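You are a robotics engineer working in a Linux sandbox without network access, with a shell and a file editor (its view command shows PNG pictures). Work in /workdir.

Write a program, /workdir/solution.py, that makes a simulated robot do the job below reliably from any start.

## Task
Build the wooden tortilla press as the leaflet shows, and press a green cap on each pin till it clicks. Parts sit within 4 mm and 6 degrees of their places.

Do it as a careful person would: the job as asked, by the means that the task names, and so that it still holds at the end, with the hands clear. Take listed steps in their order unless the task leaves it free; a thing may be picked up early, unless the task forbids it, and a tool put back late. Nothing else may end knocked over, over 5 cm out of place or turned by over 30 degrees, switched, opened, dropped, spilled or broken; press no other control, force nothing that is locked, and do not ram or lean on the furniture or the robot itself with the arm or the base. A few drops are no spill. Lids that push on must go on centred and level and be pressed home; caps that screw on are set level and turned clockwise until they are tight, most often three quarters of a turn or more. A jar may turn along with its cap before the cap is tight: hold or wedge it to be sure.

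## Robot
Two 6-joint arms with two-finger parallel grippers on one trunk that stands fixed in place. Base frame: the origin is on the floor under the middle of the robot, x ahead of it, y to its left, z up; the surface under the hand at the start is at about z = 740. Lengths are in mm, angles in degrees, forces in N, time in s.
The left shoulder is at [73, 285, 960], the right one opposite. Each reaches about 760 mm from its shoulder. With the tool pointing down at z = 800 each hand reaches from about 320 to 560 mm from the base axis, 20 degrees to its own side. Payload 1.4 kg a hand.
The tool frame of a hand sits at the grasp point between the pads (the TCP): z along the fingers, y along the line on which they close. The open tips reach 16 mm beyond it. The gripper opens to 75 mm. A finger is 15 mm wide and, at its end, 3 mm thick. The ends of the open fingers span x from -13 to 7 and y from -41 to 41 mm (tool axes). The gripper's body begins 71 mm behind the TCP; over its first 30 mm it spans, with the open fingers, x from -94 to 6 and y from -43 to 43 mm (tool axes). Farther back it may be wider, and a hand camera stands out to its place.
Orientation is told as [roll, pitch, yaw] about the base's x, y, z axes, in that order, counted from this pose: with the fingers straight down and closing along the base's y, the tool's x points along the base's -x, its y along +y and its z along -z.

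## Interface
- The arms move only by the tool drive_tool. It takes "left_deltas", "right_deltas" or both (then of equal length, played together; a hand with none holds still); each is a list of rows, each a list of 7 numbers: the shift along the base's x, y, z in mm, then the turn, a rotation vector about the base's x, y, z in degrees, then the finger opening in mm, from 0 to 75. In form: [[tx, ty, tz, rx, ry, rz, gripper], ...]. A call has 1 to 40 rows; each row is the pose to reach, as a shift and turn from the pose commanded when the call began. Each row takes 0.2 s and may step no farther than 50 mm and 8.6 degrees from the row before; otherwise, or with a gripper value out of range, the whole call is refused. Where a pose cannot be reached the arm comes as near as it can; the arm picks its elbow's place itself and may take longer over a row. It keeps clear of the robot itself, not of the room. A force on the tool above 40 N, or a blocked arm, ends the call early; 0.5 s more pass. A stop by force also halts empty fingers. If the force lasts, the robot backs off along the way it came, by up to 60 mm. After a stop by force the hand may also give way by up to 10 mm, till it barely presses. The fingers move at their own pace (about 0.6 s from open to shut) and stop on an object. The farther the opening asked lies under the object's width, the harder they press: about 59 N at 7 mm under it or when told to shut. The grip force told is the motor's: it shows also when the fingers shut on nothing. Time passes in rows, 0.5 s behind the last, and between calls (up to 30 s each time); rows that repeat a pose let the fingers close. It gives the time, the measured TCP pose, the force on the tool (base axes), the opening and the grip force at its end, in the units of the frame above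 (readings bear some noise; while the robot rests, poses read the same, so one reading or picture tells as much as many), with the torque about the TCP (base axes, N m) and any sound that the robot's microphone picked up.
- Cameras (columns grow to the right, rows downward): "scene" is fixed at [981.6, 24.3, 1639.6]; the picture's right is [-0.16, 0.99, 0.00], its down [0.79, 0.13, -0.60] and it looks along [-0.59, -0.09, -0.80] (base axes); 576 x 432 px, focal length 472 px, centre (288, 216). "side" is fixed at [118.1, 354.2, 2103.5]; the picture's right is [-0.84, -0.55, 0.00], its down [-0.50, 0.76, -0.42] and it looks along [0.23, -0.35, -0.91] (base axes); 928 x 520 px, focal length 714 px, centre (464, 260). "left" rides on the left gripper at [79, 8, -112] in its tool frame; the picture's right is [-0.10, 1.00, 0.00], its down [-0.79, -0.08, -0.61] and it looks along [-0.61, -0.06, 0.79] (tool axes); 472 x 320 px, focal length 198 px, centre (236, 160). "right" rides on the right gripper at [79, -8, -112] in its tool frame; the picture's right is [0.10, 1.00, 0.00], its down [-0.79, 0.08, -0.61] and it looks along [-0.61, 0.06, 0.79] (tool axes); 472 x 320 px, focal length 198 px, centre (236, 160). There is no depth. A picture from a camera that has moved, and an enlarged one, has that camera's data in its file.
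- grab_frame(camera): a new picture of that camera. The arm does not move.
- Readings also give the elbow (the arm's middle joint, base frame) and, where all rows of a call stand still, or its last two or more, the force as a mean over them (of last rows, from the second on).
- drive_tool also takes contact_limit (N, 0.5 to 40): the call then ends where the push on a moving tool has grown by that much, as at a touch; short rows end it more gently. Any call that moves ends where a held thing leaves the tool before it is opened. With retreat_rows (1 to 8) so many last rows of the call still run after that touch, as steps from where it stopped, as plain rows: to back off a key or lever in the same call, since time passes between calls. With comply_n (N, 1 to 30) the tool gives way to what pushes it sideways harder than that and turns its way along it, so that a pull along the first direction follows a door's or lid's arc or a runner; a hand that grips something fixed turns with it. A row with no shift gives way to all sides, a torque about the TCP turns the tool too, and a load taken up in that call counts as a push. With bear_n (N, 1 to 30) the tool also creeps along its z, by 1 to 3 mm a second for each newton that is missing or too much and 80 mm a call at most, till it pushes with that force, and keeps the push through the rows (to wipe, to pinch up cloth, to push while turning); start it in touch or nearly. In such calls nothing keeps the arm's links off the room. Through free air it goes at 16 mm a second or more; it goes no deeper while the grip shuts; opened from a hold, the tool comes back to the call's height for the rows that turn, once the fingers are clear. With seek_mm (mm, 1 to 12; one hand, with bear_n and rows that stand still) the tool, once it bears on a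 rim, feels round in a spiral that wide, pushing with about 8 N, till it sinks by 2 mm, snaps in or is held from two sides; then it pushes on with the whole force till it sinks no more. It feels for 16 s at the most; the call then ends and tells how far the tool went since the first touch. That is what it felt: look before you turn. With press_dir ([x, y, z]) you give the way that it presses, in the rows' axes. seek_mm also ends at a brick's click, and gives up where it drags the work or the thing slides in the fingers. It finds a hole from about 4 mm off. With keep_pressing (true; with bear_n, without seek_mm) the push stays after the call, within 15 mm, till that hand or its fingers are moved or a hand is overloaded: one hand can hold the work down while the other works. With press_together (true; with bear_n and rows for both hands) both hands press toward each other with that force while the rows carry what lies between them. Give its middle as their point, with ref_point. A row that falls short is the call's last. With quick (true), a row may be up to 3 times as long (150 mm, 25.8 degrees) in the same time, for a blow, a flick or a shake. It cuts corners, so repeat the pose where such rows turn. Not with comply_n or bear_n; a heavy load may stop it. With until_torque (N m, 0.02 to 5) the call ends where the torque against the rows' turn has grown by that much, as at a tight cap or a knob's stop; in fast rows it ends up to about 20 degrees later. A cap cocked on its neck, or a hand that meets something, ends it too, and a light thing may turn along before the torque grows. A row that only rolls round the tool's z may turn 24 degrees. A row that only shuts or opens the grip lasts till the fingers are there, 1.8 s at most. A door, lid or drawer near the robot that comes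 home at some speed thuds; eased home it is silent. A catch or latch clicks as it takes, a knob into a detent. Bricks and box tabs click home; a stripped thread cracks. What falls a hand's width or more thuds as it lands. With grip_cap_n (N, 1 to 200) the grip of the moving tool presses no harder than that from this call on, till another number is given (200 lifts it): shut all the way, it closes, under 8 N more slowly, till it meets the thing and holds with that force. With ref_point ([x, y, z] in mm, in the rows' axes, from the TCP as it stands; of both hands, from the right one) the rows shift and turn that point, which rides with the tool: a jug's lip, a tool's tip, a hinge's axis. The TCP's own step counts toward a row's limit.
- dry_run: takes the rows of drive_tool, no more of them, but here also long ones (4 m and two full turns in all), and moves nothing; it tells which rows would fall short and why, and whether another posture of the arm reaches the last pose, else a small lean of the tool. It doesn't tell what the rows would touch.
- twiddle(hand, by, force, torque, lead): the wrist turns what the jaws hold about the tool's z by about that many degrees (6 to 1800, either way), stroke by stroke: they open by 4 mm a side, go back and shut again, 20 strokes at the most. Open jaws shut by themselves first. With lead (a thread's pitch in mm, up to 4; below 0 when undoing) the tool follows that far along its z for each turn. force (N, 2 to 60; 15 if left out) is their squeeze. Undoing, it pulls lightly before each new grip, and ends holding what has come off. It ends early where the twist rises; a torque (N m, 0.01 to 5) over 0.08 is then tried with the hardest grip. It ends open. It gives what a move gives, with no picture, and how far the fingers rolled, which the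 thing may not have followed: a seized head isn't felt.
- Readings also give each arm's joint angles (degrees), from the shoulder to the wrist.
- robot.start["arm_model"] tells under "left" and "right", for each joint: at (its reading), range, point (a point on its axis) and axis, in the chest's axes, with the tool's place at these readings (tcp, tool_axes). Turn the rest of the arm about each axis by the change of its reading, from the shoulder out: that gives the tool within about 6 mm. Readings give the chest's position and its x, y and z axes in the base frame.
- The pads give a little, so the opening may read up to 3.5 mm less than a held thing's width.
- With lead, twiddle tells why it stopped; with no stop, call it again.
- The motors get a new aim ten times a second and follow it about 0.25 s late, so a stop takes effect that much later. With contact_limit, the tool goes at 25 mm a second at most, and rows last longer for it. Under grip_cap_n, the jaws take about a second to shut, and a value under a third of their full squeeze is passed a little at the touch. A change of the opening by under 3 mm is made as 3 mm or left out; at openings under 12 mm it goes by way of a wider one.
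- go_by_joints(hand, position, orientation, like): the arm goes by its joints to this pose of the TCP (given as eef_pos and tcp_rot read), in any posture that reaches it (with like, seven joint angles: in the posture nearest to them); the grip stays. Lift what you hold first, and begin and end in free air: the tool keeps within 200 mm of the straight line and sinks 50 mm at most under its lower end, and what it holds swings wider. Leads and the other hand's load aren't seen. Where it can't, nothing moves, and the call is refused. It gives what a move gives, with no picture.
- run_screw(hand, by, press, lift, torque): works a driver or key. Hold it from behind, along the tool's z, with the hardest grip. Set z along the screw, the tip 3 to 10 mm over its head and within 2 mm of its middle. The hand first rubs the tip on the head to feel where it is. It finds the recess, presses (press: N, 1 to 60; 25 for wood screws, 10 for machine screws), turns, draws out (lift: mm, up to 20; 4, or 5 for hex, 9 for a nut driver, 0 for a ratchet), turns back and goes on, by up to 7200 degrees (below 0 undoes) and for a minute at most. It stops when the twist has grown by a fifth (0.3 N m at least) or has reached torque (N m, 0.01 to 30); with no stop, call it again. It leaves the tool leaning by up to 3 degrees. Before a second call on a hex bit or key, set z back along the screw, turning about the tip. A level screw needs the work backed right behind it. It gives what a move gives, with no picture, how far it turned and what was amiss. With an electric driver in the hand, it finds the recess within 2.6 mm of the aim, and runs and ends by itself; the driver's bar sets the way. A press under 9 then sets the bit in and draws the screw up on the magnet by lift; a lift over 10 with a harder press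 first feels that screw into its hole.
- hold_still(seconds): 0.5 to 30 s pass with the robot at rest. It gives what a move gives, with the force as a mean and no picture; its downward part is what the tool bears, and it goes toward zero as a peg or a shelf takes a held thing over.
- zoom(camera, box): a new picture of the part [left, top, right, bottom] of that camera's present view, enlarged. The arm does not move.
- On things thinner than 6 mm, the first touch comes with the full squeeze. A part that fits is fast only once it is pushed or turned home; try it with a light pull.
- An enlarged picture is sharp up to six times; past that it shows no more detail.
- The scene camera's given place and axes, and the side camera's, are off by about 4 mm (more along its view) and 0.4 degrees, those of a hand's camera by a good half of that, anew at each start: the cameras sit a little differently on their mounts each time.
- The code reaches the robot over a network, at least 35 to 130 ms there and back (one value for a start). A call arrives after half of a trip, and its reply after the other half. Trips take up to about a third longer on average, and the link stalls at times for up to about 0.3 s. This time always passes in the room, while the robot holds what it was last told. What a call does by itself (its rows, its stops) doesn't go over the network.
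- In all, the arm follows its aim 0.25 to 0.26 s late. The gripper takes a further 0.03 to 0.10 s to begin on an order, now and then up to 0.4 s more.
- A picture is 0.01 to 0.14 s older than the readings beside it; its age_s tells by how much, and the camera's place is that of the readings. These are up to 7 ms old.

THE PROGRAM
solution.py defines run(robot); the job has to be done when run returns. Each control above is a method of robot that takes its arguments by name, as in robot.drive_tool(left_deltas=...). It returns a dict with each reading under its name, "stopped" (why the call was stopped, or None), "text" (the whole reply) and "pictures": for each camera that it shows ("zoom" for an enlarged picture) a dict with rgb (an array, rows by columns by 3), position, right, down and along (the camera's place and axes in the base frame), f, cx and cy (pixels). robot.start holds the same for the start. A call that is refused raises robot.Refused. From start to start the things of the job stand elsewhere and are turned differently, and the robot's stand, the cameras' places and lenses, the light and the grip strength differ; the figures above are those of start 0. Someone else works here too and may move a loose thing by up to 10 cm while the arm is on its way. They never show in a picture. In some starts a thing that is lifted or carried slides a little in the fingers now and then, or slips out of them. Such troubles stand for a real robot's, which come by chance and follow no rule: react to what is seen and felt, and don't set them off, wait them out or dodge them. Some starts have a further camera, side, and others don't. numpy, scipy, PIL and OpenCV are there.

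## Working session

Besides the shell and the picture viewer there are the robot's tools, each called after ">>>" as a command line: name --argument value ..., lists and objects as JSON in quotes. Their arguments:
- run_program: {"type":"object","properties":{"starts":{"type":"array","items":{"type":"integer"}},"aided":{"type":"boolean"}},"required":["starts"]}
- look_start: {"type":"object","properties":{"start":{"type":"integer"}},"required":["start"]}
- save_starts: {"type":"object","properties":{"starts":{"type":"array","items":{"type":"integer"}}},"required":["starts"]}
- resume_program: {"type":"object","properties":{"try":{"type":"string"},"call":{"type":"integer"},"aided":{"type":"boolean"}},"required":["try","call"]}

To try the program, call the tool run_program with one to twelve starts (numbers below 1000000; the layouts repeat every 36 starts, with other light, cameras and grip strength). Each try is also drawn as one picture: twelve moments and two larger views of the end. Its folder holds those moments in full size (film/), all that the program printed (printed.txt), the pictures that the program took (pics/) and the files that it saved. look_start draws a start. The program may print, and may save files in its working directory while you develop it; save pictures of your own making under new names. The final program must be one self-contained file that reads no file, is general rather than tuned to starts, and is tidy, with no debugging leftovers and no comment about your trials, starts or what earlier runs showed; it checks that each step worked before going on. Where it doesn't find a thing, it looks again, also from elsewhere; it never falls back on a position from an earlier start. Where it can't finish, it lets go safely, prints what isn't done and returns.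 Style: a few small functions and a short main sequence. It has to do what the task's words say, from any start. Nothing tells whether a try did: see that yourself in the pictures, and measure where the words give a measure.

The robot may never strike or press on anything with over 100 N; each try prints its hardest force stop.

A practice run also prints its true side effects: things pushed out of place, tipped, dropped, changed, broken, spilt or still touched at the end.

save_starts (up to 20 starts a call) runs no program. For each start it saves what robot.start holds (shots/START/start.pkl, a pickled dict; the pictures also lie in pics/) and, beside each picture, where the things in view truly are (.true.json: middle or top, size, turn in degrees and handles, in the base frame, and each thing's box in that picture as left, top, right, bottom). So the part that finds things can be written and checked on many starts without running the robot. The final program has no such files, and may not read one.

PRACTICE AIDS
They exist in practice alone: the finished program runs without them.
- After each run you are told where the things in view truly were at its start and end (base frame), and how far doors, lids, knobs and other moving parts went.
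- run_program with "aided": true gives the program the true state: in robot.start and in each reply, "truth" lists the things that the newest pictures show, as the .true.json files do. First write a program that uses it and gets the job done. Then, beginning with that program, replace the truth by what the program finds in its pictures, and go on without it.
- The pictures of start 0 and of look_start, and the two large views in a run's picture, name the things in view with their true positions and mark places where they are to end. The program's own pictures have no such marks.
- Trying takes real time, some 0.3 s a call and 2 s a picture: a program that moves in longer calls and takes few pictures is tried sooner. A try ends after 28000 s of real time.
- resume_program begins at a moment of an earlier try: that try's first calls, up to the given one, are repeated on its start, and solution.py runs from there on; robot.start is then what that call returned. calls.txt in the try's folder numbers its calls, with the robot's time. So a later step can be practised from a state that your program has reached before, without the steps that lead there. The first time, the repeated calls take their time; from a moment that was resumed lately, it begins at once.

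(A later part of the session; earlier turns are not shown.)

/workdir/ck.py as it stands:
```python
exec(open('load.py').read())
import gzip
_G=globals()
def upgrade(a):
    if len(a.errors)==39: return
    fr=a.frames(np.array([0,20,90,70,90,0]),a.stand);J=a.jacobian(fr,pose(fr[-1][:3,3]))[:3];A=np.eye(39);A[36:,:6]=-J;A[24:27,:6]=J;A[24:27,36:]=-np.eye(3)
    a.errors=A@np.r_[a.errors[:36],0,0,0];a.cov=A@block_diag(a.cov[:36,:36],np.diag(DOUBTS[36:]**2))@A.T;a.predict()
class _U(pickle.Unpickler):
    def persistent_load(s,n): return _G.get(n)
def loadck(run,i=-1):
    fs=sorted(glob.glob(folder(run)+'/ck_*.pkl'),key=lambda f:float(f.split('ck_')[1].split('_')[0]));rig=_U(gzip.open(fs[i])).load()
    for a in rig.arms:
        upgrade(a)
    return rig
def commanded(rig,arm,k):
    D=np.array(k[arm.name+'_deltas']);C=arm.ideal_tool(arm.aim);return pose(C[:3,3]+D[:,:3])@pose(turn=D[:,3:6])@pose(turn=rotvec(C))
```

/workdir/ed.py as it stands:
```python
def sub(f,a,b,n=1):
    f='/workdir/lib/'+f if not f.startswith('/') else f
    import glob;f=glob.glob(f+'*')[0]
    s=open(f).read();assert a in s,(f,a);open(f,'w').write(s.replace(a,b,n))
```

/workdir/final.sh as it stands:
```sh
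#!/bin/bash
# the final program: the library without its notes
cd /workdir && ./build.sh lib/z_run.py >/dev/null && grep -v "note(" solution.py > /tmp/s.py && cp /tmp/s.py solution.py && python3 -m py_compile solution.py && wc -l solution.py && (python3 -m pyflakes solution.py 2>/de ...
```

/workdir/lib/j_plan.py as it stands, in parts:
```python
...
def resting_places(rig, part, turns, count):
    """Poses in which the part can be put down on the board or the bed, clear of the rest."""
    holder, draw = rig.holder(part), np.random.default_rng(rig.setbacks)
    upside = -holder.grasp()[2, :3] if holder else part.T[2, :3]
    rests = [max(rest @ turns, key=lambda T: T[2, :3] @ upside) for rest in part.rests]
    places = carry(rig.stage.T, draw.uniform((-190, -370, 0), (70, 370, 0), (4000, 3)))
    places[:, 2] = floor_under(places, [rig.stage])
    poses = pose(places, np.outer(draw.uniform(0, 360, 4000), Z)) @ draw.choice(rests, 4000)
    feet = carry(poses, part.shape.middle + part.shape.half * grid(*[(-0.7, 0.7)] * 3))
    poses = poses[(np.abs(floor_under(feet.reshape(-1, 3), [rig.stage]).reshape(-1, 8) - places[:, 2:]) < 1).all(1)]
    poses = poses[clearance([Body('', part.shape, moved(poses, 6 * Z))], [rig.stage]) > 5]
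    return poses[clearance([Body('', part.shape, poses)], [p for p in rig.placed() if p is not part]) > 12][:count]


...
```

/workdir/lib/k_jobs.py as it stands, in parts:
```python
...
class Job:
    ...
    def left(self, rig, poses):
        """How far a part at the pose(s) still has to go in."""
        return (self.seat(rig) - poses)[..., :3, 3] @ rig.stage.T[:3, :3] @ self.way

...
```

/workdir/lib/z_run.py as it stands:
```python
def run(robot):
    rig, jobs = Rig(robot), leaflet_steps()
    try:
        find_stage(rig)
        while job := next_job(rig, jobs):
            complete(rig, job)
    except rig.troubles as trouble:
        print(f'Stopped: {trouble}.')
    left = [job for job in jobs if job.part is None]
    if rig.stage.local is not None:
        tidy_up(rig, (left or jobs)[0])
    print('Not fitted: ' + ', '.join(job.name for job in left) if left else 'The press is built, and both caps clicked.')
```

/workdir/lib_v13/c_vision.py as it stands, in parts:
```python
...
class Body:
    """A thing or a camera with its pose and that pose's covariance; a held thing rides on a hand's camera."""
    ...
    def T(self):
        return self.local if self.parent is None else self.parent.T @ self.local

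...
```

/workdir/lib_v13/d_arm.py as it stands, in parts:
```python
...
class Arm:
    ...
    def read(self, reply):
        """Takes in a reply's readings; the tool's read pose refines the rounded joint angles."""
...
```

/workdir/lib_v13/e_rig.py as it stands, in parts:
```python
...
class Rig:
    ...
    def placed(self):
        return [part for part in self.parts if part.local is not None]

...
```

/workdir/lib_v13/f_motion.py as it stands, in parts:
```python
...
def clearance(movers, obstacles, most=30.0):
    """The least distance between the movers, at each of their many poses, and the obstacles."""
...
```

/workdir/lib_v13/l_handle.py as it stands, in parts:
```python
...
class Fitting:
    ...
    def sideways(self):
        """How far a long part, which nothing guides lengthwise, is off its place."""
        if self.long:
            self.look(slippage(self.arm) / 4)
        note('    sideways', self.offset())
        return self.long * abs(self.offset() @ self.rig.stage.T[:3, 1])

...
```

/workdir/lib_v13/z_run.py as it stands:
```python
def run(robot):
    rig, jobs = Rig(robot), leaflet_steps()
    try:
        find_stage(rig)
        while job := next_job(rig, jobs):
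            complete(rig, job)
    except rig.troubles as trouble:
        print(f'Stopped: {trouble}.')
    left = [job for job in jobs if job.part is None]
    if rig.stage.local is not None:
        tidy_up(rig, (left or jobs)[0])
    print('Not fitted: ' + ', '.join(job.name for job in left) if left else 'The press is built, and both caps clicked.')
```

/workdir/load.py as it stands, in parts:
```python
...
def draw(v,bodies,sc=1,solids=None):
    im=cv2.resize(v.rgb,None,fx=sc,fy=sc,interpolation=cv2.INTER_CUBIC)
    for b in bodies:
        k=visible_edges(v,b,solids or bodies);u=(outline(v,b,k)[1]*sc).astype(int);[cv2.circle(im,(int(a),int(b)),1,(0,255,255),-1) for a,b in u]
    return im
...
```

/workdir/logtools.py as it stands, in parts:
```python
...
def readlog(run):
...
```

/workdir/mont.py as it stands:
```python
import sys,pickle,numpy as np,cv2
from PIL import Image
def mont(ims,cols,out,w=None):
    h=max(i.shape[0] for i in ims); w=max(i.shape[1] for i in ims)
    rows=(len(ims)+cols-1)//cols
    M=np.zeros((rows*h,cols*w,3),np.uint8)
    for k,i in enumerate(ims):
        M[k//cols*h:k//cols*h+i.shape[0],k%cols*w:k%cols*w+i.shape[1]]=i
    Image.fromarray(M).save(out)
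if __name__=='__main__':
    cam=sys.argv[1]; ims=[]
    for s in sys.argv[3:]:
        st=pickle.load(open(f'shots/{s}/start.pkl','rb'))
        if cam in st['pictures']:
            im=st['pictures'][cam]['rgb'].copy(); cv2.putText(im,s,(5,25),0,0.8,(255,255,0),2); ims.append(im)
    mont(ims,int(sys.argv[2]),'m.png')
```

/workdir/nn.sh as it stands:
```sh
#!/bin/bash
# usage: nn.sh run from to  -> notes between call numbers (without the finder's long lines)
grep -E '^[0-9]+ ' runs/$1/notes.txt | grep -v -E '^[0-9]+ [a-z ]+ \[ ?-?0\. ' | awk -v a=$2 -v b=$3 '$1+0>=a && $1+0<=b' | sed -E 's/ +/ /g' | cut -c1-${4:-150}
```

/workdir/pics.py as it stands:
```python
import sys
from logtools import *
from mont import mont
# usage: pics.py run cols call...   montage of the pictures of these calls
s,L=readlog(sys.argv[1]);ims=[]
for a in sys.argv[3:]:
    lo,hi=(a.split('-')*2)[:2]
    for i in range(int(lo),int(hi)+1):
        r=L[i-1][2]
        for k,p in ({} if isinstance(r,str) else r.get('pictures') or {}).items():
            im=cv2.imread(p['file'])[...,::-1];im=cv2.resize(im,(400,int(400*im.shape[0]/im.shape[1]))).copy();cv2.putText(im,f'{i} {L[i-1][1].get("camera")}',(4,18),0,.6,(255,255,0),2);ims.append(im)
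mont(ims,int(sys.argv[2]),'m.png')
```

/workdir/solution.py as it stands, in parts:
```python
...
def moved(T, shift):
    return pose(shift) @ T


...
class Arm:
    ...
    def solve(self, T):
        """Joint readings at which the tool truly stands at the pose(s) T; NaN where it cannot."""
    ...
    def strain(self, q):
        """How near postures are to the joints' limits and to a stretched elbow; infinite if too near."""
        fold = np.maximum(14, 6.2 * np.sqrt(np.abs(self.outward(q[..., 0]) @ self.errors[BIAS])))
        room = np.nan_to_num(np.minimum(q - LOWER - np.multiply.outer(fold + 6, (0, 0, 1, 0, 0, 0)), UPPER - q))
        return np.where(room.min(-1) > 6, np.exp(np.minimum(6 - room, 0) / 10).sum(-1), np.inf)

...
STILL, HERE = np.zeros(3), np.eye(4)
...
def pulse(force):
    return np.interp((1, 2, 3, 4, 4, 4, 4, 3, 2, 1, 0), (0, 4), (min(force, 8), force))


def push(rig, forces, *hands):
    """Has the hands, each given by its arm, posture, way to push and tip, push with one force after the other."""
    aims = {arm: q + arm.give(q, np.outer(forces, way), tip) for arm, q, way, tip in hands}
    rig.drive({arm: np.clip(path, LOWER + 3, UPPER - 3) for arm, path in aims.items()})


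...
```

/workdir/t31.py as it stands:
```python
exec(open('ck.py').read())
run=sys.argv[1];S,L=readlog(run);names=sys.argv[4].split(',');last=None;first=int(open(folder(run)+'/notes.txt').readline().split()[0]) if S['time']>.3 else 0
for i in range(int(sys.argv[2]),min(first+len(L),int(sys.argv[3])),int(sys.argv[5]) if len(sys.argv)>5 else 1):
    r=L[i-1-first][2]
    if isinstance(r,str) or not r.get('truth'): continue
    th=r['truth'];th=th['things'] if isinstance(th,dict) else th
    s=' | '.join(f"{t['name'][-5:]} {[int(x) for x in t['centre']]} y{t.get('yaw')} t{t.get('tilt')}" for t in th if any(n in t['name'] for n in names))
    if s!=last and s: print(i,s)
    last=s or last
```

```bash
cd /workdir && python3 - <<'E'
from ed import sub
sub('j_', """    rests = [max(rest @ turns, key=lambda T: T[2, :3] @ upside) for rest in part.rests]
""", "")
sub('j_', "@ draw.choice(rests, 4000)", "@ draw.choice(part.rests, 4000)")
sub('j_', """    return poses[clearance([Body('', part.shape, poses)], [p for p in rig.placed() if p is not part]) > 12][:count]
""", """    poses = poses[clearance([Body('', part.shape, poses)], [p for p in rig.placed() if p is not part]) > 12][:count]
    return poses @ turns[((poses[:, None] @ turns)[..., 2, :3] @ upside).argmax(1)]
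""")
sub('j_', '''clear of the rest."""
    holder, draw''', '''clear of the rest and with the same side up."""
    holder, draw''')
E
python3 t101.py | grep -v "^plan\|^left\|^right"; ./nn.sh 059_start206 223 275 200 | grep -v sounded; ./nn.sh 059_start213 264 590 130 | grep -v "sounded\|step" | head -120
```

```text
059_start206 [442.28 -42.28 752.  ] [0.   0.   0.02] leaflet [ 242.08 -100.19  123.61] [[0.49, -0.18, -0.85], [0.1, 0.98, -0.16], [0.87, -0.01, 0.5]]
backer right 101
  cost 11.014952861420944 11.014952861420944
  reach 408 push 376
  free 69 of 150 [0.24 0.24 0.24 0.24 0.24]
backer left 121
  cost 7.9447360752459915 7.9447360752459915
  reach 272 push 272
  free 39 of 150 [0.23 0.23 0.23 0.23 0.29]
059_start208 [455.7  317.92 752.  ] [-0.   -0.   45.06] leaflet [280.01 -94.27 123.47] [[-0.5, 0.1, -0.86], [-0.05, -0.99, -0.09], [-0.86, 0.0, 0.5]]
backer right 4
  cost 11.501833839045645 11.501833839045645
  reach 640 push 496
  free 78 of 150 [0.22 0.23 0.23 0.23 0.23]
backer left 51
  cost None None
  reach 0 push 0
  free 0 of 0 []
223 CHECKPOINT tall post 333.5
223 JOB lid (0, 0, 28) 0
223 plan lid 6.82 0 [(0, 0, 40), (36, 0, 40), (36, 1, 43), (1, 1, 43)] 4
228 confirm lid 0.85 954 [ 0.2 -0.1 0.8 -0.1 0.1 0.1] [0.1 0.1 0.2 0.1 0.2 0. ]
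231 arrive [ 0.8 0.2 1. 0.1 -0. 0.1]
232 width 27.8
236 confirm lid 0.85 589 [ 1.4 0.5 -0.3 -0.2 -0.1 0. ] [0.1 0.1 0.3 0.1 0.2 0.1]
236 plan lid 6.7 0 [(0, 0, 54), (36, 0, 54), (36, 1, 43), (1, 1, 43)] 4
240 confirm lid 0.84 550 [-0. -0. 0.7 0.2 0.1 0. ] [0.2 0.1 0.3 0.1 0.2 0.1]
248 confirm lid 0.83 672 [ 0. -0.2 -0. 0.3 0.2 -0.2] [0.2 0.2 0.3 0.1 0.3 0.1]
248 plan lid 3.61 0 [(0, 1, 43), (1, 1, 43)] 2
253 confirm lid 0.5 366 [ 6.6 -0.6 1. 2.2 1.3 -0.7] [0.4 0.3 0.2 0.1 0.4 0.1]
253 again lid 0.85 285 [ 8.7 28.8 -0. -0.1 0.6 -1.2] [0.5 0.4 0.5 0.6 0.5 0.3 0.6 0.6 0.5 0.4 0.5 0.5 0.4 0.3 0.3 0.4 0.4 0.6 0.7 0.3 0.3 0.5 0.4 0.3 0.3 0.4 0.5 0.3 0.3 0.5 0.3 0.3 0.4 0.6 0.5 0.3 0.
256 arrive [ 1.4 0.4 -0.2 0.2 0. 0.1]
257 width 27.8
258 STOPPED stopped in row 10 (right hand): the arm was blocked; the commanded pose is now the measured one ['time: 388.9', "right joints allow a turn about the tool's z of: [90.0, -140.0]", 'stops so
259 SETBACK stopped in row 10 (right hand): the arm was blocked; the commanded pose is now the measured one
259 JOB lid (0, 0, 28) 1
261 confirm lid 0.84 228 [ 0.6 -0.9 -0.2 -0.2 -0.8 0.1] [0.2 0.4 0.2 0.1 0.1 0.2]
261 plan lid 3.15 0 [(0, 1, 54), (1, 1, 54)] 2
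265 confirm lid 0.81 608 [-1. 0.7 0.1 0.2 1.5 -0. ] [0.1 0.3 0.1 0. 0.1 0.1]
269 confirm lid 0.81 608 [-0. -0.1 0.1 0. 0.1 -0. ] [0.1 0.2 0.1 0. 0.1 0.1]
274 lined up [ 0.5 0.5 31.9 0.2 0. 0. ] [ 0. -0. 0.]
264 CHECKPOINT short post 379.2
264 JOB tall post (-21.8, -112, 54.1) 0
264 plan tall post 11.54 0 [(0, 1, 192), (113, 1, 192), (113, 0, 89), (1, 0, 89)] 18
269 confirm tall post 0.84 345 [-0.4 -0.3 -0.2 0.3 -0.6 -0.5] [0.2 0.1 0.2 0.1 0.1 0.5]
271 arrive [-0.1 -0.4 -0.3 0.1 0. 0.1]
272 width 20.6
275 confirm tall post 0.67 118 [ 1.5 -0. 8.9 0.9 3.9 -0.5] [0.1 0.4 1. 0.4 0.1 0.7]
275 again tall post 0.87 125 [-5. -0.5 7.5 0.1 -2.2 9.2] [0.7 0.7 0.7 0.9 0.5 0.7 0.8 0.5 0.6 0.7 0.5 0.8]
275 plan tall post 7.7 0 [(0, 1, 376), (113, 1, 376), (113, 0, 88), (1, 0, 88)] 10
279 confirm tall post 0.83 308 [-0. -0.2 -0.5 0.1 0.1 0.1] [0.1 0.1 0.2 0.1 0.1 0.5]
287 confirm tall post 0.85 414 [ 2.3 0.9 -0.2 -0.1 0.9 0.2] [0.1 0.1 0.1 0.1 0.1 0.5]
287 plan tall post 4.33 0 [(0, 0, 88), (1, 0, 88)] 8
293 confirm tall post 0.84 691 [ 1. -0.1 0.1 -0.2 -1.7 0.4] [0.1 0.1 0. 0.1 0.2 0.4]
294 arrive [ 0.2 -0.1 0.1 0.4 0.4 -0.1]
295 width 31.4
300 confirm tall post 0.82 621 [-0.2 0.2 -0.6 0.4 -0.1 0.2] [0.2 0.1 0.1 0.1 0.2 0.4]
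300 plan tall post 3.11 0 [(0, 0, 376), (1, 0, 376)] 2
304 confirm tall post 0.66 312 [ 3.1 0.8 -1.4 -0.5 -2.4 0.7] [0.2 0.1 0.1 0.1 0.1 0.5]
304 again tall post 0.75 339 [ 6.5 0.3 -7.9 -0.4 -4.3 1.3] [0.7 0.7 0.6 0.7 0.7 0.6 0.7 0.5 0.7 0.6 0.7 0.6 0.6 0.6 0.5 0.6 0.7 0.
308 confirm tall post 0.76 329 [-0.3 0.1 0.1 -0.2 -0.3 -0.3] [0.1 0.1 0.1 0.1 0.1 0.3]
315 lined up [ 6.5 -5.1 34.4 -1.2 -1.5 -0.3] [0. 0. 0.]
320 confirm tall post 0.75 332 [ 0.2 -0.1 -0.1 0.1 -0.3 0. ] [0.1 0.1 0.1 0.1 0.1 0.3]
327 lined up [ 6.1 -3.5 33.6 -0.3 -1.5 -0.7] [0.2 0.3 0. ]
332 confirm tall post 0.74 345 [-0.4 0.1 0.3 -0.2 0.2 -0. ] [0.1 0.1 0.1 0.1 0.1 0.3]
339 lined up [ 5.6 -3.9 33.8 -0.8 -1.3 0. ] [-0.3 0.2 0. ]
344 confirm tall post 0.76 322 [ 0.1 0.1 -0.1 -0.1 -0.1 -0. ] [0.1 0.1 0.1 0.1 0.1 0.3]
351 lined up [ 5.7 -4.1 33.6 -1. -1.4 0.6] [-0.1 -1.1 -0. ]
356 confirm tall post 0.76 340 [-0. -0. -0.1 -0.1 -0.1 0.1] [0.1 0.1 0.1 0.1 0.1 0.3]
363 lined up [ 5.9 -4.3 33.7 -1.1 -1.5 0.9] [ 0.3 -1. 0. ]
368 confirm tall post 0.76 325 [-0. 0. 0.2 -0. 0. 0. ] [0.1 0.1 0.1 0.1 0.1 0.3]
375 lined up [ 6.7 -3.1 33.5 -1.1 -1.1 0.1] [ 1. -0.1 0. ]
380 confirm tall post 0.75 331 [ 0. -0.1 -0.1 0.1 0.1 0. ] [0.1 0.1 0.1 0.1 0.1 0.3]
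387 lined up [ 6.3 -2.7 34.5 -0.7 -0.8 0.1] [-0.5 1.2 0. ]
392 confirm tall post 0.78 328 [ 0. 0. -0.1 -0. -0. 0. ] [0.1 0.1 0.1 0.1 0.1 0.3]
399 lined up [ 6.3 -3.5 34.3 -1. -1.5 1.1] [ 0.6 -0.9 0. ]
404 confirm tall post 0.73 340 [ 0.1 -0.1 0. 0. -0.2 0.1] [0.1 0.1 0.1 0.1 0.1 0.3]
411 lined up [ 5.4 -4.4 34.5 -0.4 -1.5 0.2] [-1.1 0.2 0. ]
416 confirm tall post 0.77 338 [-0.1 0.1 0.1 -0.1 -0. -0. ] [0.1 0.1 0.1 0.1 0.1 0.3]
423 lined up [ 5.9 -4. 34. -1.2 -1. 0. ] [ 0.3 -0. 0. ]
428 confirm tall post 0.77 332 [-0.1 0. -0.1 -0.1 0.2 0. ] [0.1 0.1 0.1 0.1 0.1 0.3]
435 lined up [ 4.3 -4. 33.8 -1.1 -1. 1. ] [-2.2 -0.9 -0. ]
440 confirm tall post 0.75 326 [-0. -0. -0.1 0. 0.1 0.1] [0.1 0.1 0.1 0.1 0.1 0.3]
447 lined up [ 8.3 -3.7 34.5 -0.4 -1.7 0.2] [2. 0.2 0. ]
448 SETBACK the tall post does not go in
448 JOB tall post (-21.8, -112, 54.1) 1
451 confirm tall post 0.74 313 [-0.1 0.1 0.3 -0.1 0.2 0.6] [0.2 0.1 0.1 0.1 0.1 0.4]
451 plan tall post 3.09 0 [(0, 0, 376), (1, 0, 376)] 2
455 confirm tall post 0.75 325 [ 0.3 -0.3 -0.1 0.2 -0.8 -0.7] [0.1 0.1 0.1 0.1 0.1 0.4]
459 confirm tall post 0.75 331 [ 0.4 -0.1 0. 0.1 -0.5 0.1] [0.1 0.1 0.1 0.1 0.1 0.3]
466 lined up [ 1.7 -1. 27.5 -0.1 -0.7 0.2] [0. 0. 0.]
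472 confirm tall post 0.73 328 [ 0. -0.2 -0.2 0.1 -0.1 0.1] [0.1 0.1 0.1 0.1 0.1 0.3]
479 lined up [ 0.7 -1.1 27.7 0.1 -0.5 0.1] [-0.1 0.1 0. ]
484 confirm tall post 0.73 322 [ 0.1 0.2 -0.8 -0.2 0.3 -0. ] [0.1 0.1 0.1 0.1 0.1 0.3]
491 lined up [ 0.8 -0.6 25.8 -0.2 0. -0.2] [ 0.2 -0. 0. ]
496 confirm tall post 0.74 322 [-0. 0. -0.2 0. 0.1 0.1] [0.1 0.1 0.1 0.1 0.1 0.3]
503 lined up [ 1. 0.6 25.8 0.4 -0. -0.2] [-0.3 0.6 0. ]
510 confirm tall post 0.73 262 [-0.4 0.1 0.9 -0. 0.3 0.1] [0.2 0.1 0.1 0.1 0.1 0.3]
517 lined up [ 0.5 -0.2 17.4 0.4 -0.3 0.2] [-0.7 0.2 0. ]
523 confirm tall post 0.71 223 [ 1.2 -0.3 0.5 -0.2 -1. -0.1] [0.2 0.1 0.1 0.1 0.2 0.3]
523 again tall post 0.75 235 [ 1.5 -0.4 -3.7 0.2 0. 0.5] [0.7 0.7 0.6 0.7 0.7 0.6 0.7 0.7 0.7 0.7 0.7 0.7 0.7 0.6 0.7 0.7 0.6 0.7 
525 lined up [ 0.1 -1.1 9.4 -0.1 -0.4 0.6] [ 0.5 -1.6 0. ]
531 confirm tall post 0.77 229 [ 0.1 -0.1 -0.3 0. -0.1 -0.1] [0.2 0.1 0.1 0.1 0.2 0.3]
531 lined up [ 0.5 -0. 5.2 -0.1 -0.4 0.2] [ 0. -0. 0.]
537 confirm tall post 0.74 237 [ 0.1 0. 0.3 0.1 -0.2 -0.1] [0.2 0.1 0.1 0.1 0.2 0.3]
537 lined up [ 0.6 0.1 5.5 0. -0.5 0. ] [0. 0. 0.]
543 confirm tall post 0.74 237 [-0.2 0.1 0.2 0.1 0. -0. ] [0.2 0.1 0.1 0.1 0.2 0.3]
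544 lined up [ 0.6 0.2 5.3 -0.1 -0.3 0.2] [0. 0. 0.]
550 confirm tall post 0.75 238 [-0.1 0. 0.1 0.1 0.1 -0. ] [0.2 0.1 0.1 0.1 0.2 0.3]
550 lined up [ 0.6 -0. 5.8 0. -0.1 0.2] [-0. 0. 0.]
556 confirm tall post 0.73 243 [-0.6 0.3 -0.2 0.1 0.7 0.1] [0.2 0.1 0.1 0.1 0.2 0.3]
556 lined up [ 0.5 -0.1 5.5 -0. 0.3 0.5] [0. 0. 0.]
562 confirm tall post 0.73 241 [-0.1 0.1 0. 0.1 0.2 0. ] [0.2 0.1 0.1 0.1 0.2 0.3]
563 lined up [ 0.3 -0.6 4.9 0.2 0.1 0.1] [-0. 0. 0.]
565 SETBACK the tall post does not go in
565 JOB tall post (-21.8, -112, 54.1) 2
569 confirm tall post 0.8 313 [ 0.2 0.1 -5.2 -0.5 0.9 -0.3] [0.2 0.1 0.1 0.1 0.1 0.4]
569 plan tall post 3.1 0 [(0, 0, 376), (1, 0, 376)] 2
573 confirm tall post 0.82 366 [-0.2 -0. -0. 0.1 0.1 -0.3] [0.1 0.1 0.1 0.1 0.1 0.3]
577 confirm tall post 0.81 369 [ 0.2 -0. 0.2 0. -0.1 -0. ] [0.1 0. 0.1 0.1 0.1 0.3]
578 lined up [ 0.3 -0.4 26.7 -0.6 0. 0.1] [0. 0. 0.]
581 sideways [-0.1 -0.4 -0.4]
587 confirm tall post 0.84 305 [-0.2 0.4 -0.4 -0. 0. -0.1] [0.1 0.1 0.1 0.2 0.2 0.3]
587 miss tall post [-0.1 0.1 0.5 -0.2 -0. -0. ]
588 CHECKPOINT tall post 765.9
588 JOB lid (0, 0, 28) 0
588 plan lid 5.21 0 [(0, 0, 40), (1, 0, 40)] 2
```

```bash
cd /workdir && python3 t31.py 059_start213 293 325 'tall' 1 | cut -c1-150 | head -24; python3 pics.py 059_start213 3 299 300 303 304 308 320; awk '/JOB lever/{f=1} f{print} /CHECKPOINT lever/{exit}' runs/059_start213/notes.txt | grep -E "JOB|lined|step|miss|sideways|SETB|CHECK|plan" | sed 's/  */ /g' | awk '{ if ($2=="step") printf "s(%s) ", $0; else print $0}' | sed -E 's/s\([0-9]+ step \[ ?([-0-9.]+) ([-0-9.]+) ([-0-9.]+) ([-0-9.]+) ([-0-9.]+) ([-0-9.]+) ?\]\)/s(\1,\3,\6)/g' | cut -c1-200
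```

```text
293  post [564, 93, 806] y-90.0 t0 |  post [496, 109, 787] y-4.0 t90
295  post [564, 93, 806] y-90.0 t0 |  post [497, 109, 787] y-4.0 t90
296  post [564, 93, 806] y-90.0 t0 |  post [495, 109, 830] y-4.0 t90
301  post [564, 93, 806] y-90.0 t0 |  post [531, 91, 831] y-90.0 t4
304  post [564, 93, 806] y-90.0 t0 |  post [531, 90, 831] y-90.0 t4
305  post [564, 93, 806] y-90.0 t0 |  post [527, 87, 830] y-91.0 t1
310  post [564, 93, 806] y-90.0 t0 |  post [527, 88, 830] y-91.0 t1
323  post [564, 93, 806] y-90.0 t0 |  post [527, 89, 830] y-91.0 t1
673 JOB lever (0, 11.5, 86) 0
673 plan lever 5.02 0 [(0, 0, 5), (1, 0, 5)] 10
682 plan lever 4.28 0 [(0, 0, 108), (1, 0, 108)] 2
695 lined up [ 0.3 -0.2 35. -0.1 0.1 0. ] [0. 0. 0.]
s(-1.2,29.9,0.) s(0.6,18.1,-0.6) s(-1.,8.1,-0.1) s(-0.7,3.6,0.) s(-0.9,1.9,0.) 712 sideways [ 0.4 -0.4 -0.3]
719 miss lever [-0.1 0.5 3.6 0.7 5.9 0.2]
719 miss lever [-0.1 0.5 3.6 0.7 5.9 0.2]
719 JOB lever (0, 11.5, 86) 1
733 plan lever 7.67 15 [(0, 0, 7), (1, 0, 7)] 6
733 plan lever 9.22 25 [(0, 0, 24), (1, 0, 24)] 14
748 plan lever 4.71 0 [(0, 0, 108), (1, 0, 108)] 2
767 lined up [ 0.2 0.1 34.9 0. 0.4 -0.4] [0. 0. 0.]
s(5.3,28.1,-0.4) 782 lined up [-1.2 -0.4 32.2 -0.1 0.1 -0.2] [-1.7 -0.1 0. ]
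s(2.8,28.,-0.4) 802 lined up [-1.4 0.7 34.1 -0.3 0.2 -0.2] [-1.5 -0.3 0. ]
s(1.5,29.4,-0.1) s(-0.5,24.4,-0.8) s(-1.4,13.,0.6) s(-1.3,4.5,0.) s(-0.9,3.4,0.2) 828 lined up [ 0.5 -0.1 7.5 -0.1 0. -0.3] [0. 0. 0.]
s(2.5,6.1,0.1) 841 lined up [ 3. -0.2 8.1 0.2 -0.6 -0. ] [1. 0.6 0. ]
s(3.4,5.3,-0.) 852 lined up [ 0.5 -1.2 9.6 -0.3 -0.1 0. ] [ 1. -1.2 0. ]
s(2.3,4.1,0.) s(2.1,4.,0.) 866 lined up [-1.5 -0.4 9.3 -0.1 0.3 -0.1] [-1.5 -0.1 -0. ]
s(-0.2,4.5,0.1) s(-0.1,2.,-0.) s(-0.6,1.7,0.1) 873 sideways [ 0.4 -1.8 -1.9]
880 miss lever [-0.6 1.1 2.6 0.8 -9.2 0. ]
880 miss lever [-0.6 1.1 2.6 0.8 -9.2 0. ]
880 JOB lever (0, 11.5, 86) 2
894 plan lever 4.97 0 [(0, 0, 28), (1, 0, 28)] 2
906 plan lever 4.24 0 [(0, 0, 108), (1, 0, 108)] 2
923 lined up [-1. -0.1 32.5 -0.2 -0.4 -0.5] [0. 0. 0.]
s(0.1,25.5,-0.5) s(-0.6,11.6,0.3) s(-0.4,4.4,0.) s(0.1,4.,0.1) 945 lined up [ 0.4 0.4 8. 0.2 -0.1 0.1] [0.1 0. 0. ]
s(0.3,5.,0.1) s(0.2,4.8,0.1) 953 lined up [-0.5 -0.2 8.2 0.3 -0.4 -0.4] [-0.6 0.1 0. ]
s(0.6,4.1,0.1) s(0.2,2.7,0.) 967 lined up [ 0.1 0.1 8.6 -0.2 -0.1 0.1] [0. 0. 0.]
s(0.4,6.9,0.2) 978 lined up [ 0.6 0. 12. -0.1 -0.1 0.3] [ 0.9 -0.4 0. ]
s(1.8,6.8,-0.1) s(2.2,5.4,-0.) 992 lined up [ 1.6 -0.7 9.8 0.3 0.1 0.5] [ 2.6 -0.7 0. ]
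s(3.5,5.3,0.1) 1004 lined up [-0.1 0.6 9.3 0. 0.1 0.1] [-0. 0.5 0. ]
s(-1.2,1.9,0.) s(-0.8,1.4,0.1) 1010 sideways [ 1.4 -1.6 -2.8]
1017 miss lever [-1.5 0.8 1.9 0.5 -0.5 0.2]
1018 CHECKPOINT lever 1243.8
```

View /workdir/m.png

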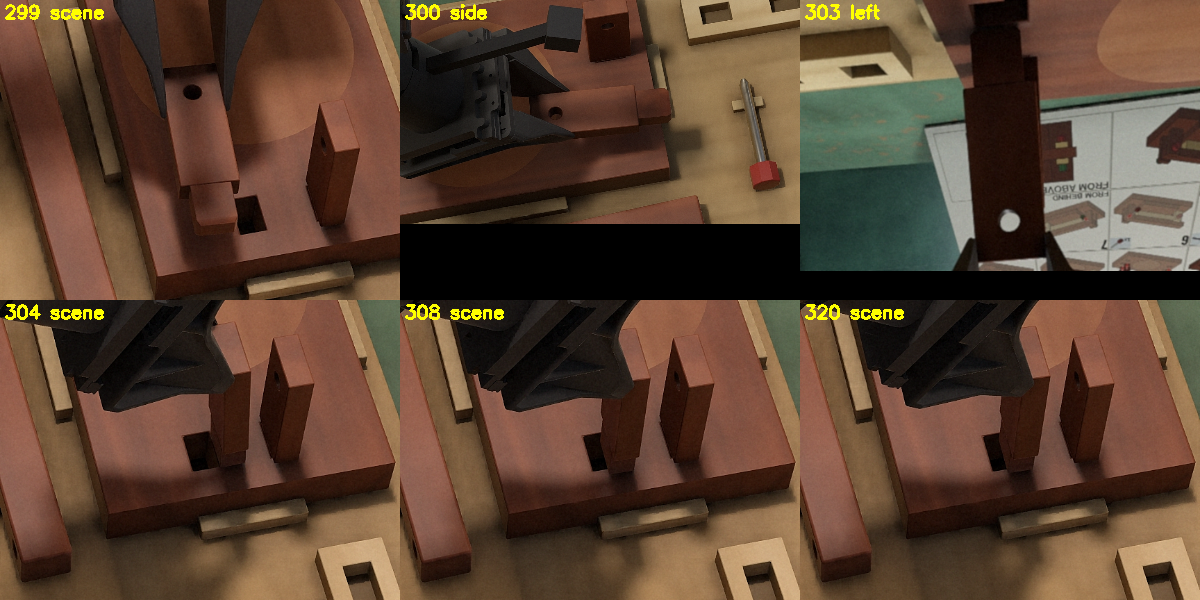

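```bash
cd /workdir && python3 - <<'E'
import glob,re,numpy as np
def vec(l): return np.array(re.search(r'\[([^\]]*)\]',l).group(1).split(),float)
for f in sorted(glob.glob('runs/04[5-9]*/notes.txt')+glob.glob('runs/05*/notes.txt')):
    job=None;step=None;side=None
    for l in open(f):
        if ' JOB ' in l: job=l.split()[2]
        if job!='lever': continue
        if ' step ' in l: step=vec(l)
        if ' sideways ' in l: side=(step,vec(l))
        if ' miss ' in l and side:
            s,o=side;m=vec(l);side=None;sg=1 if s[2]*o[2]<=0 else -1
            print(f[5:17],f'tip {abs(s[2]):.1f} seen {-o[2]:.1f} pitch {s[3]:.1f} z {s[2]:.1f} x {s[0]:.1f} yaw {s[5]:.1f} roll {s[4]:.1f}','miss z',m[2],'roll',m[4],'BAD' if abs(m[4])>4 or m[2]>2.2 else '')
E
```

```text
047_start112 tip 1.2 seen 1.6 pitch 0.0 z 1.2 x 0.4 yaw -0.1 roll -0.1 miss z 0.5 roll -0.3 
047_start122 tip 0.7 seen 0.5 pitch -0.1 z 0.7 x 0.2 yaw 0.2 roll 0.1 miss z -0.3 roll -0.2 
047_start90/ tip 1.7 seen 2.0 pitch 0.0 z 1.7 x -0.5 yaw 0.1 roll -0.2 miss z 0.4 roll 0.1 
047_start91/ tip 0.6 seen 1.5 pitch -0.0 z -0.6 x 0.9 yaw -0.0 roll -0.3 miss z 1.2 roll -2.1 
047_start97/ tip 2.0 seen 2.2 pitch -0.2 z 2.0 x 0.4 yaw -0.1 roll -0.1 miss z 1.5 roll -0.2 
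048_start145 tip 1.4 seen 2.9 pitch 0.1 z 1.4 x 0.1 yaw 0.2 roll 0.2 miss z 3.2 roll -1.2 BAD
048_start145 tip 1.9 seen 0.6 pitch -0.0 z -1.9 x -0.8 yaw -0.2 roll 0.2 miss z 0.3 roll 0.3 
048_start147 tip 0.0 seen -0.4 pitch 0.3 z 0.0 x 2.2 yaw -0.0 roll -0.6 miss z -0.2 roll 0.4 
048_start149 tip 0.0 seen 1.6 pitch 0.8 z 0.0 x 0.3 yaw -0.0 roll 0.0 miss z 3.0 roll 0.1 BAD
048_start149 tip 0.5 seen 0.0 pitch 0.3 z 0.5 x 0.3 yaw 0.1 roll -0.0 miss z -0.5 roll -0.1 
048_start150 tip 0.5 seen 0.1 pitch 0.0 z -0.5 x -0.1 yaw -0.1 roll -0.2 miss z -0.1 roll -0.4 
048_start152 tip 1.3 seen 2.5 pitch 0.5 z 1.3 x 1.1 yaw 0.1 roll -0.2 miss z 3.3 roll 3.6 BAD
048_start152 tip 0.0 seen 0.5 pitch 0.2 z -0.0 x 0.5 yaw 0.1 roll -0.1 miss z -0.0 roll -1.4 
048_start153 tip 1.0 seen 1.6 pitch 0.1 z 1.0 x 0.6 yaw 0.1 roll -0.2 miss z 2.2 roll -8.6 BAD
048_start153 tip 0.6 seen 0.7 pitch -0.0 z 0.6 x 0.5 yaw 0.0 roll -0.2 miss z 0.2 roll 0.1 
048_start157 tip 1.7 seen 1.3 pitch 0.2 z 1.7 x -0.8 yaw -0.0 roll -0.2 miss z 1.2 roll -1.2 
048_start157 tip 1.5 seen -0.5 pitch 0.2 z 1.5 x -1.7 yaw 0.1 roll -0.0 miss z 2.7 roll 0.3 BAD
048_start157 tip 1.6 seen 1.9 pitch 0.0 z -1.6 x 0.1 yaw 0.1 roll -0.2 miss z 0.4 roll -0.2 
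048_start157 tip 1.0 seen 1.4 pitch 0.1 z -1.0 x -0.1 yaw 0.1 roll -0.2 miss z -0.2 roll -0.1 
048_start159 tip 0.2 seen -0.1 pitch -0.3 z -0.2 x -1.1 yaw -0.1 roll -0.4 miss z -0.1 roll -0.0 
048_start79/ tip 0.6 seen 0.4 pitch 0.1 z 0.6 x -0.5 yaw 0.2 roll -0.0 miss z 0.3 roll -0.3 
050_start155 tip 1.8 seen 2.3 pitch 0.5 z 1.8 x 1.3 yaw 0.1 roll -0.4 miss z 2.4 roll -5.0 BAD
050_start155 tip 0.9 seen 0.4 pitch -0.4 z 0.9 x -0.0 yaw -0.1 roll 0.5 miss z 0.4 roll -0.3 
051_start157 tip 0.0 seen 1.6 pitch -0.0 z -0.0 x -0.8 yaw -0.1 roll -0.0 miss z 0.1 roll -0.4 
052_start182 tip 2.2 seen 3.4 pitch -0.3 z -2.2 x -1.6 yaw -0.0 roll -0.3 miss z 2.2 roll -8.2 BAD
052_start182 tip 0.4 seen 1.8 pitch -0.1 z -0.4 x 0.2 yaw 0.1 roll 0.1 miss z -0.0 roll 0.3 
052_start184 tip 0.6 seen 1.6 pitch -0.0 z 0.6 x 0.5 yaw -0.2 roll -0.2 miss z 0.8 roll -0.6 
052_start190 tip 0.1 seen 0.0 pitch -0.4 z 0.1 x -0.1 yaw -0.1 roll -0.3 miss z 0.1 roll -0.5 
052_start191 tip 0.2 seen -0.2 pitch -0.1 z -0.2 x 0.2 yaw -0.1 roll -0.1 miss z 0.0 roll -0.0 
052_start193 tip 1.1 seen 0.6 pitch 0.1 z 1.1 x 0.9 yaw -0.1 roll -0.3 miss z 2.9 roll -1.2 BAD
052_start196 tip 1.4 seen 0.9 pitch -0.2 z 1.4 x 0.1 yaw -0.1 roll -0.2 miss z 0.3 roll -0.0 
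052_start198 tip 1.6 seen 1.9 pitch 0.0 z 1.6 x -0.2 yaw -0.0 roll -0.2 miss z 1.7 roll 0.0 
052_start200 tip 0.8 seen 0.8 pitch 0.1 z -0.8 x -1.4 yaw 0.0 roll 0.2 miss z -0.3 roll 0.3 
052_start202 tip 1.1 seen 0.4 pitch -0.0 z 1.1 x 2.0 yaw 0.1 roll -0.4 miss z -0.3 roll -0.3 
054_start193 tip 2.9 seen 4.1 pitch 0.4 z 2.9 x -0.3 yaw -0.0 roll -0.3 miss z 4.7 roll 1.6 BAD
054_start193 tip 4.0 seen 4.8 pitch -0.1 z 4.0 x -1.0 yaw 0.0 roll -0.4 miss z 3.5 roll 4.4 BAD
054_start193 tip 4.2 seen 4.4 pitch -0.2 z -4.2 x -1.2 yaw -0.2 roll -0.4 miss z 4.2 roll 0.6 BAD
054_start193 tip 3.8 seen 3.4 pitch 0.0 z 3.8 x 0.2 yaw -0.0 roll -0.4 miss z 3.4 roll 1.8 BAD
054_start193 tip 4.2 seen 4.1 pitch 0.0 z 4.2 x -0.4 yaw 0.0 roll -0.2 miss z 2.6 roll 6.0 BAD
054_start193 tip 0.1 seen 0.0 pitch 0.0 z -0.1 x -1.0 yaw -0.1 roll 0.0 miss z 0.6 roll 1.4 
055_start196 tip 4.4 seen 4.6 pitch -0.1 z 4.4 x -0.5 yaw -0.1 roll 0.2 miss z 1.9 roll 7.7 BAD
055_start196 tip 0.1 seen -0.2 pitch -0.2 z 0.1 x -0.5 yaw 0.1 roll -0.3 miss z -0.1 roll -0.1 
059_start206 tip 0.4 seen -2.3 pitch -0.1 z -0.4 x -0.1 yaw 0.2 roll -0.2 miss z 0.1 roll -0.0 
059_start208 tip 0.3 seen 1.2 pitch -0.1 z 0.3 x -0.0 yaw 0.0 roll -0.1 miss z 1.0 roll -0.3 
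059_start213 tip 1.9 seen 0.3 pitch 0.0 z 1.9 x -0.9 yaw 0.0 roll 0.1 miss z 3.6 roll 5.9 BAD
059_start213 tip 1.7 seen 1.9 pitch -0.0 z 1.7 x -0.6 yaw 0.1 roll -0.2 miss z 2.6 roll -9.2 BAD
059_start213 tip 1.4 seen 2.8 pitch 0.0 z 1.4 x -0.8 yaw 0.1 roll 0.3 miss z 1.9 roll -0.5 
```

```bash
cd /workdir && python3 - <<'E'
from ed import sub
sub('l_', "ahead = np.clip(left, 0, self.job.depth) + (4", "ahead = np.clip(left, 0, self.job.depth + 12) + (4")
sub('l_', "* (left > 3.5) - veer", "* (left > 3.5 or self.long) - veer")
sub('l_', """            left, sink = self.left(), (self.job.name == 'lid') * min(1.5 * stalls, 5)
            if left < end + 1.5 + sink and self.sideways() < 1.3 + 0.08 * stalls:
""", """            slack = {'lid': min(1.5 + 1.5 * stalls, 6.5), 'lever': min(0.2 + 0.3 * stalls, 1.5)}.get(self.job.name, 1.5)
            if (left := self.left()) < end + slack and self.sideways() < 1.3 + 0.08 * stalls:
""")
sub('l_', """        A long part is then aimed against the way that it strayed, and the heavy lid may be left to sink by itself.
""", """        A long part is then aimed against the way that it strayed. The heavy lid may be left to sink by itself,
        but the lever is taken all the way down, as its free end can catch on a short post.
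""")
E
./nn.sh 059_start213 1131 1400 120 | grep -E "slide|rack|STOP|width|END" | head -70; python3 t31.py 059_start213 1131 1312 'bed' 6 | tail -22
```

```text
1131 rack right [ 45. -226.4 22.4 1. ] [ 0. 0.5 -0.9]
1144 width 36.0 [-3.3 0.6 3.7 -0.7 1.1 -0.1]
1147 slide 15 82.8 [-6.4 -1.7 3.2 0.2 0.1 0.1]
1150 slide 16.5 81.01 [-6.9 -2. 3. 0.1 0.2 -0. ]
1153 slide 18.0 78.86 [-6.9 -1.7 3.1 0.1 0.3 -0.1]
1156 slide 19.5 76.77 [-6.8 -1.8 3.3 0.2 0.1 -0. ]
1159 slide 21.0 74.27 [-6.8 -1.4 3. 0.2 0.2 -0. ]
1162 slide 22.5 72.31 [-6.5 -1.2 3.1 0.2 0.2 -0.1]
1165 slide 24.0 70.17 [-6.3 -1.2 3.2 1.5 -0.3 0.6]
1168 slide 24.0 60.9 [-7. -0.9 2.8 0.7 -0. 0.2]
1171 slide 24.0 56.51 [-6.6 -1.3 3.2 0.8 -0.1 0.2]
1174 slide 24.0 52.07 [-6.3 -1. 3.1 1.7 -0.6 0.6]
1177 slide 24.0 41.47 [-6.6 -1.2 2.9 0.9 -0.3 0.2]
1180 slide 24.0 36.6 [-6.6 -1.1 2.9 1.4 -0.5 0.5]
1183 slide 24.0 27.01 [-6.8 -0.9 3.1 1. -0.6 0.3]
1186 slide 24.0 17.87 [-6.4 -0.8 3.5 1.7 -0.8 0.6]
1200 width 19.5
1220 width 19.4 [ 1.5 -0.6 -0.3 -0.5 1. 0.6]
1259 rack right [ 45. -325.6 21.2 1. ] [ 0. 0.3 -0.9]
1268 width 35.8 [ 0.4 -0.1 0.9 -0.1 0.2 -0.5]
1271 slide 15 79.93 [-2.2 -0.9 -0.6 3.9 -1.5 -1.1]
1274 slide 15.0 66.98 [-2.7 -1.7 0.6 1.8 -0.6 -0.4]
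1277 slide 15.0 60.64 [-2.9 -1.4 0.7 2.6 -1. -0.7]
1280 slide 15.0 51.89 [-3.3 -2.1 0.9 1.2 -0.5 -0.5]
1283 slide 15.0 46.86 [-3.3 -1.9 1.4 0.8 -0.4 -0.4]
1286 slide 16.5 43.9 [-3.2 -1.6 1.7 0.7 -0.3 -0.4]
1289 slide 18.0 40.62 [-3.5 -1.8 1.5 1.5 -0.5 -0.5]
1292 slide 18.0 34.39 [-4. -0.6 -1.1 2. -0.7 -0.8]
1295 slide 18.0 29.85 [-7.8 -8.3 -5.9 3.5 -1.2 -1.4]
1296 STOPPED stopped in row 3 (right hand): the force on the tool passed its limit at 40 N (the readings are from after 
1299 slide 19.5 29.56 [-0.8 0.8 3.8 1.4 -0.6 -0.6]
1300 STOPPED stopped in row 6 (right hand): the force on the tool passed its limit at 40 N (the readings are from after 
1303 slide 21.0 29.64 [ 1.5 3.8 3.9 0.9 -0.5 -0.3]
1306 slide 22.5 29.62 [-0.4 4.8 2.9 8.8 -3.6 -3.2]
1312 END
1131 s bed [543, 205, 766] y-90.0 t0
1149 s bed [540, 202, 766] y-90.0 t0
1155 s bed [536, 199, 766] y-91.0 t0
1161 s bed [532, 197, 766] y-91.0 t0
1167 s bed [523, 187, 766] y-92.0 t0
1173 s bed [513, 175, 766] y-93.0 t0
1179 s bed [504, 164, 766] y-94.0 t0
1185 s bed [490, 145, 766] y-95.0 t0
1269 s bed [501, 152, 766] y-93.0 t0
1275 s bed [516, 160, 766] y-92.0 t0
1281 s bed [524, 163, 766] y-90.0 t0
1287 s bed [533, 167, 766] y-89.0 t0
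1293 s bed [538, 169, 766] y-89.0 t0
1305 s bed [556, 191, 766] y-86.0 t0
```

```bash
cd /workdir && python3 - <<'E'
exec(open('ck.py').read())
S,L=readlog('059_start213')
for i in range(1283,1308):
    n,k,r=L[i-1]
    if n in('drive_tool','go_by_joints') and not isinstance(r,str):
        D=np.array(k.get('right_deltas',[[0]*7]))
        print(i,n,r['right_eef_pos'],r['right_joint angles'],r['right_force'],r['right_width'],(r['stopped'] or '')[:20],D[[0,len(D)//2,-1],:6].round(0).tolist())
E
```

```text
1284 drive_tool [571.3, -150.8, 776.9] [14.5, 64.4, 0.0, 51.7, 54.5, 70.2, -74.4] [-9.1, -7.2, 0.7] 35.8  [[15.0, 12.0, 9.0, 2.0, -3.0, 2.0], [41.0, 44.0, 39.0, 7.0, -12.0, 5.0], [5.0, 2.0, -0.0, -0.0, -0.0, 0.0]]
1287 drive_tool [583.1, -147.0, 777.5] [14.6, 67.9, 0.0, 44.7, 57.5, 70.1, -75.0] [2.3, -3.8, 0.2] 35.8  [[17.0, 15.0, 10.0, 2.0, -3.0, 2.0], [46.0, 52.0, 47.0, 8.0, -14.0, 6.0], [6.0, 2.0, -0.0, -0.0, -0.0, 0.0]]
1290 drive_tool [599.1, -142.4, 781.7] [14.6, 75.7, 0.0, 28.2, 65.7, 70.0, -75.7] [-10.3, -6.6, 0.9] 35.8  [[23.0, 17.0, 10.0, 2.0, -3.0, 2.0], [50.0, 55.0, 45.0, 8.0, -13.0, 6.0], [12.0, 4.0, -0.0, -0.0, 0.0, 1.0]]
1293 drive_tool [607.8, -140.0, 788.2] [14.6, 78.4, 0.0, 21.5, 68.1, 69.9, -75.8] [3.5, -3.2, 2.3] 35.8  [[13.0, 14.0, 9.0, 2.0, -3.0, 2.0], [41.0, 52.0, 44.0, 8.0, -13.0, 6.0], [3.0, 1.0, -1.0, -0.0, -0.0, 1.0]]
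1296 drive_tool [600.0, -144.3, 777.4] [14.3, 77.9, 0.0, 24.7, 67.5, 69.8, -75.9] [-12.8, -2.4, 2.5] 36.0 stopped in row 3 (ri [[12.0, 15.0, 11.0, 2.0, -4.0, 2.0], [42.0, 58.0, 53.0, 10.0, -15.0, 7.0], [0.0, 0.0, -0.0, -0.0, 0.0, 0.0]]
1297 go_by_joints [599.9, -144.9, 777.4] [14.3, 78.0, 0.0, 24.5, 67.7, 69.9, -75.9] [-7.0, -2.4, -1.5] 35.8  [[0, 0, 0, 0, 0, 0], [0, 0, 0, 0, 0, 0], [0, 0, 0, 0, 0, 0]]
1300 drive_tool [592.8, -145.0, 768.1] [14.4, 78.4, 0.0, 25.6, 68.0, 69.9, -75.9] [7.0, 1.5, 1.1] 35.8 stopped in row 6 (ri [[16.0, 18.0, 11.0, 3.0, -4.0, 2.0], [78.0, 105.0, 85.0, 17.0, -26.0, 11.0], [31.0, 40.0, 24.0, 6.0, -9.0, 4.0]]
1301 go_by_joints [596.5, -145.4, 776.5] [14.3, 77.1, 0.0, 26.5, 67.2, 69.9, -75.9] [7.2, 1.6, 3.5] 35.8  [[0, 0, 0, 0, 0, 0], [0, 0, 0, 0, 0, 0], [0, 0, 0, 0, 0, 0]]
1304 drive_tool [627.9, -119.3, 778.5] [15.6, 79.0, 0.0, 23.8, 59.7, 68.4, -77.3] [9.5, 0.9, -2.4] 37.0  [[19.0, 20.0, 14.0, 3.0, -5.0, 2.0], [88.0, 115.0, 103.0, 19.0, -30.0, 12.0], [38.0, 42.0, 34.0, 7.0, -11.0, 4.0]]
1307 drive_tool [630.2, -119.9, 782.1] [15.5, 78.2, 0.0, 24.8, 58.9, 68.5, -77.2] [-2.9, -1.1, -0.5] 37.0  [[-1.0, -8.0, -12.0, -1.0, 1.0, -1.0], [-2.0, -17.0, -23.0, -3.0, 1.0, -1.0], [-2.0, -17.0, -23.0, -3.0, 1.0, -1.0]]
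```

```bash
cd /workdir && python3 - <<'E'
from ed import sub
sub('m_', """        before = arm.tool
        with contextlib.suppress(Setback):
            push(rig, pulse(force), (arm, arm.solve(moved(rig.stage.T @ hold, 8 * way - 2 * Z)), way, HERE))
""", """        before, posture = arm.tool, arm.solve(moved(rig.stage.T @ hold, 8 * way - 2 * Z))
        if np.isinf(arm.strain(posture)):
            break
        with contextlib.suppress(Setback):
            push(rig, pulse(force), (arm, posture, way, HERE))
""")
E
cp -r lib lib_v14; ./final.sh; cp solution.py final_v3.py
```

```text
2011 solution.py
0
```

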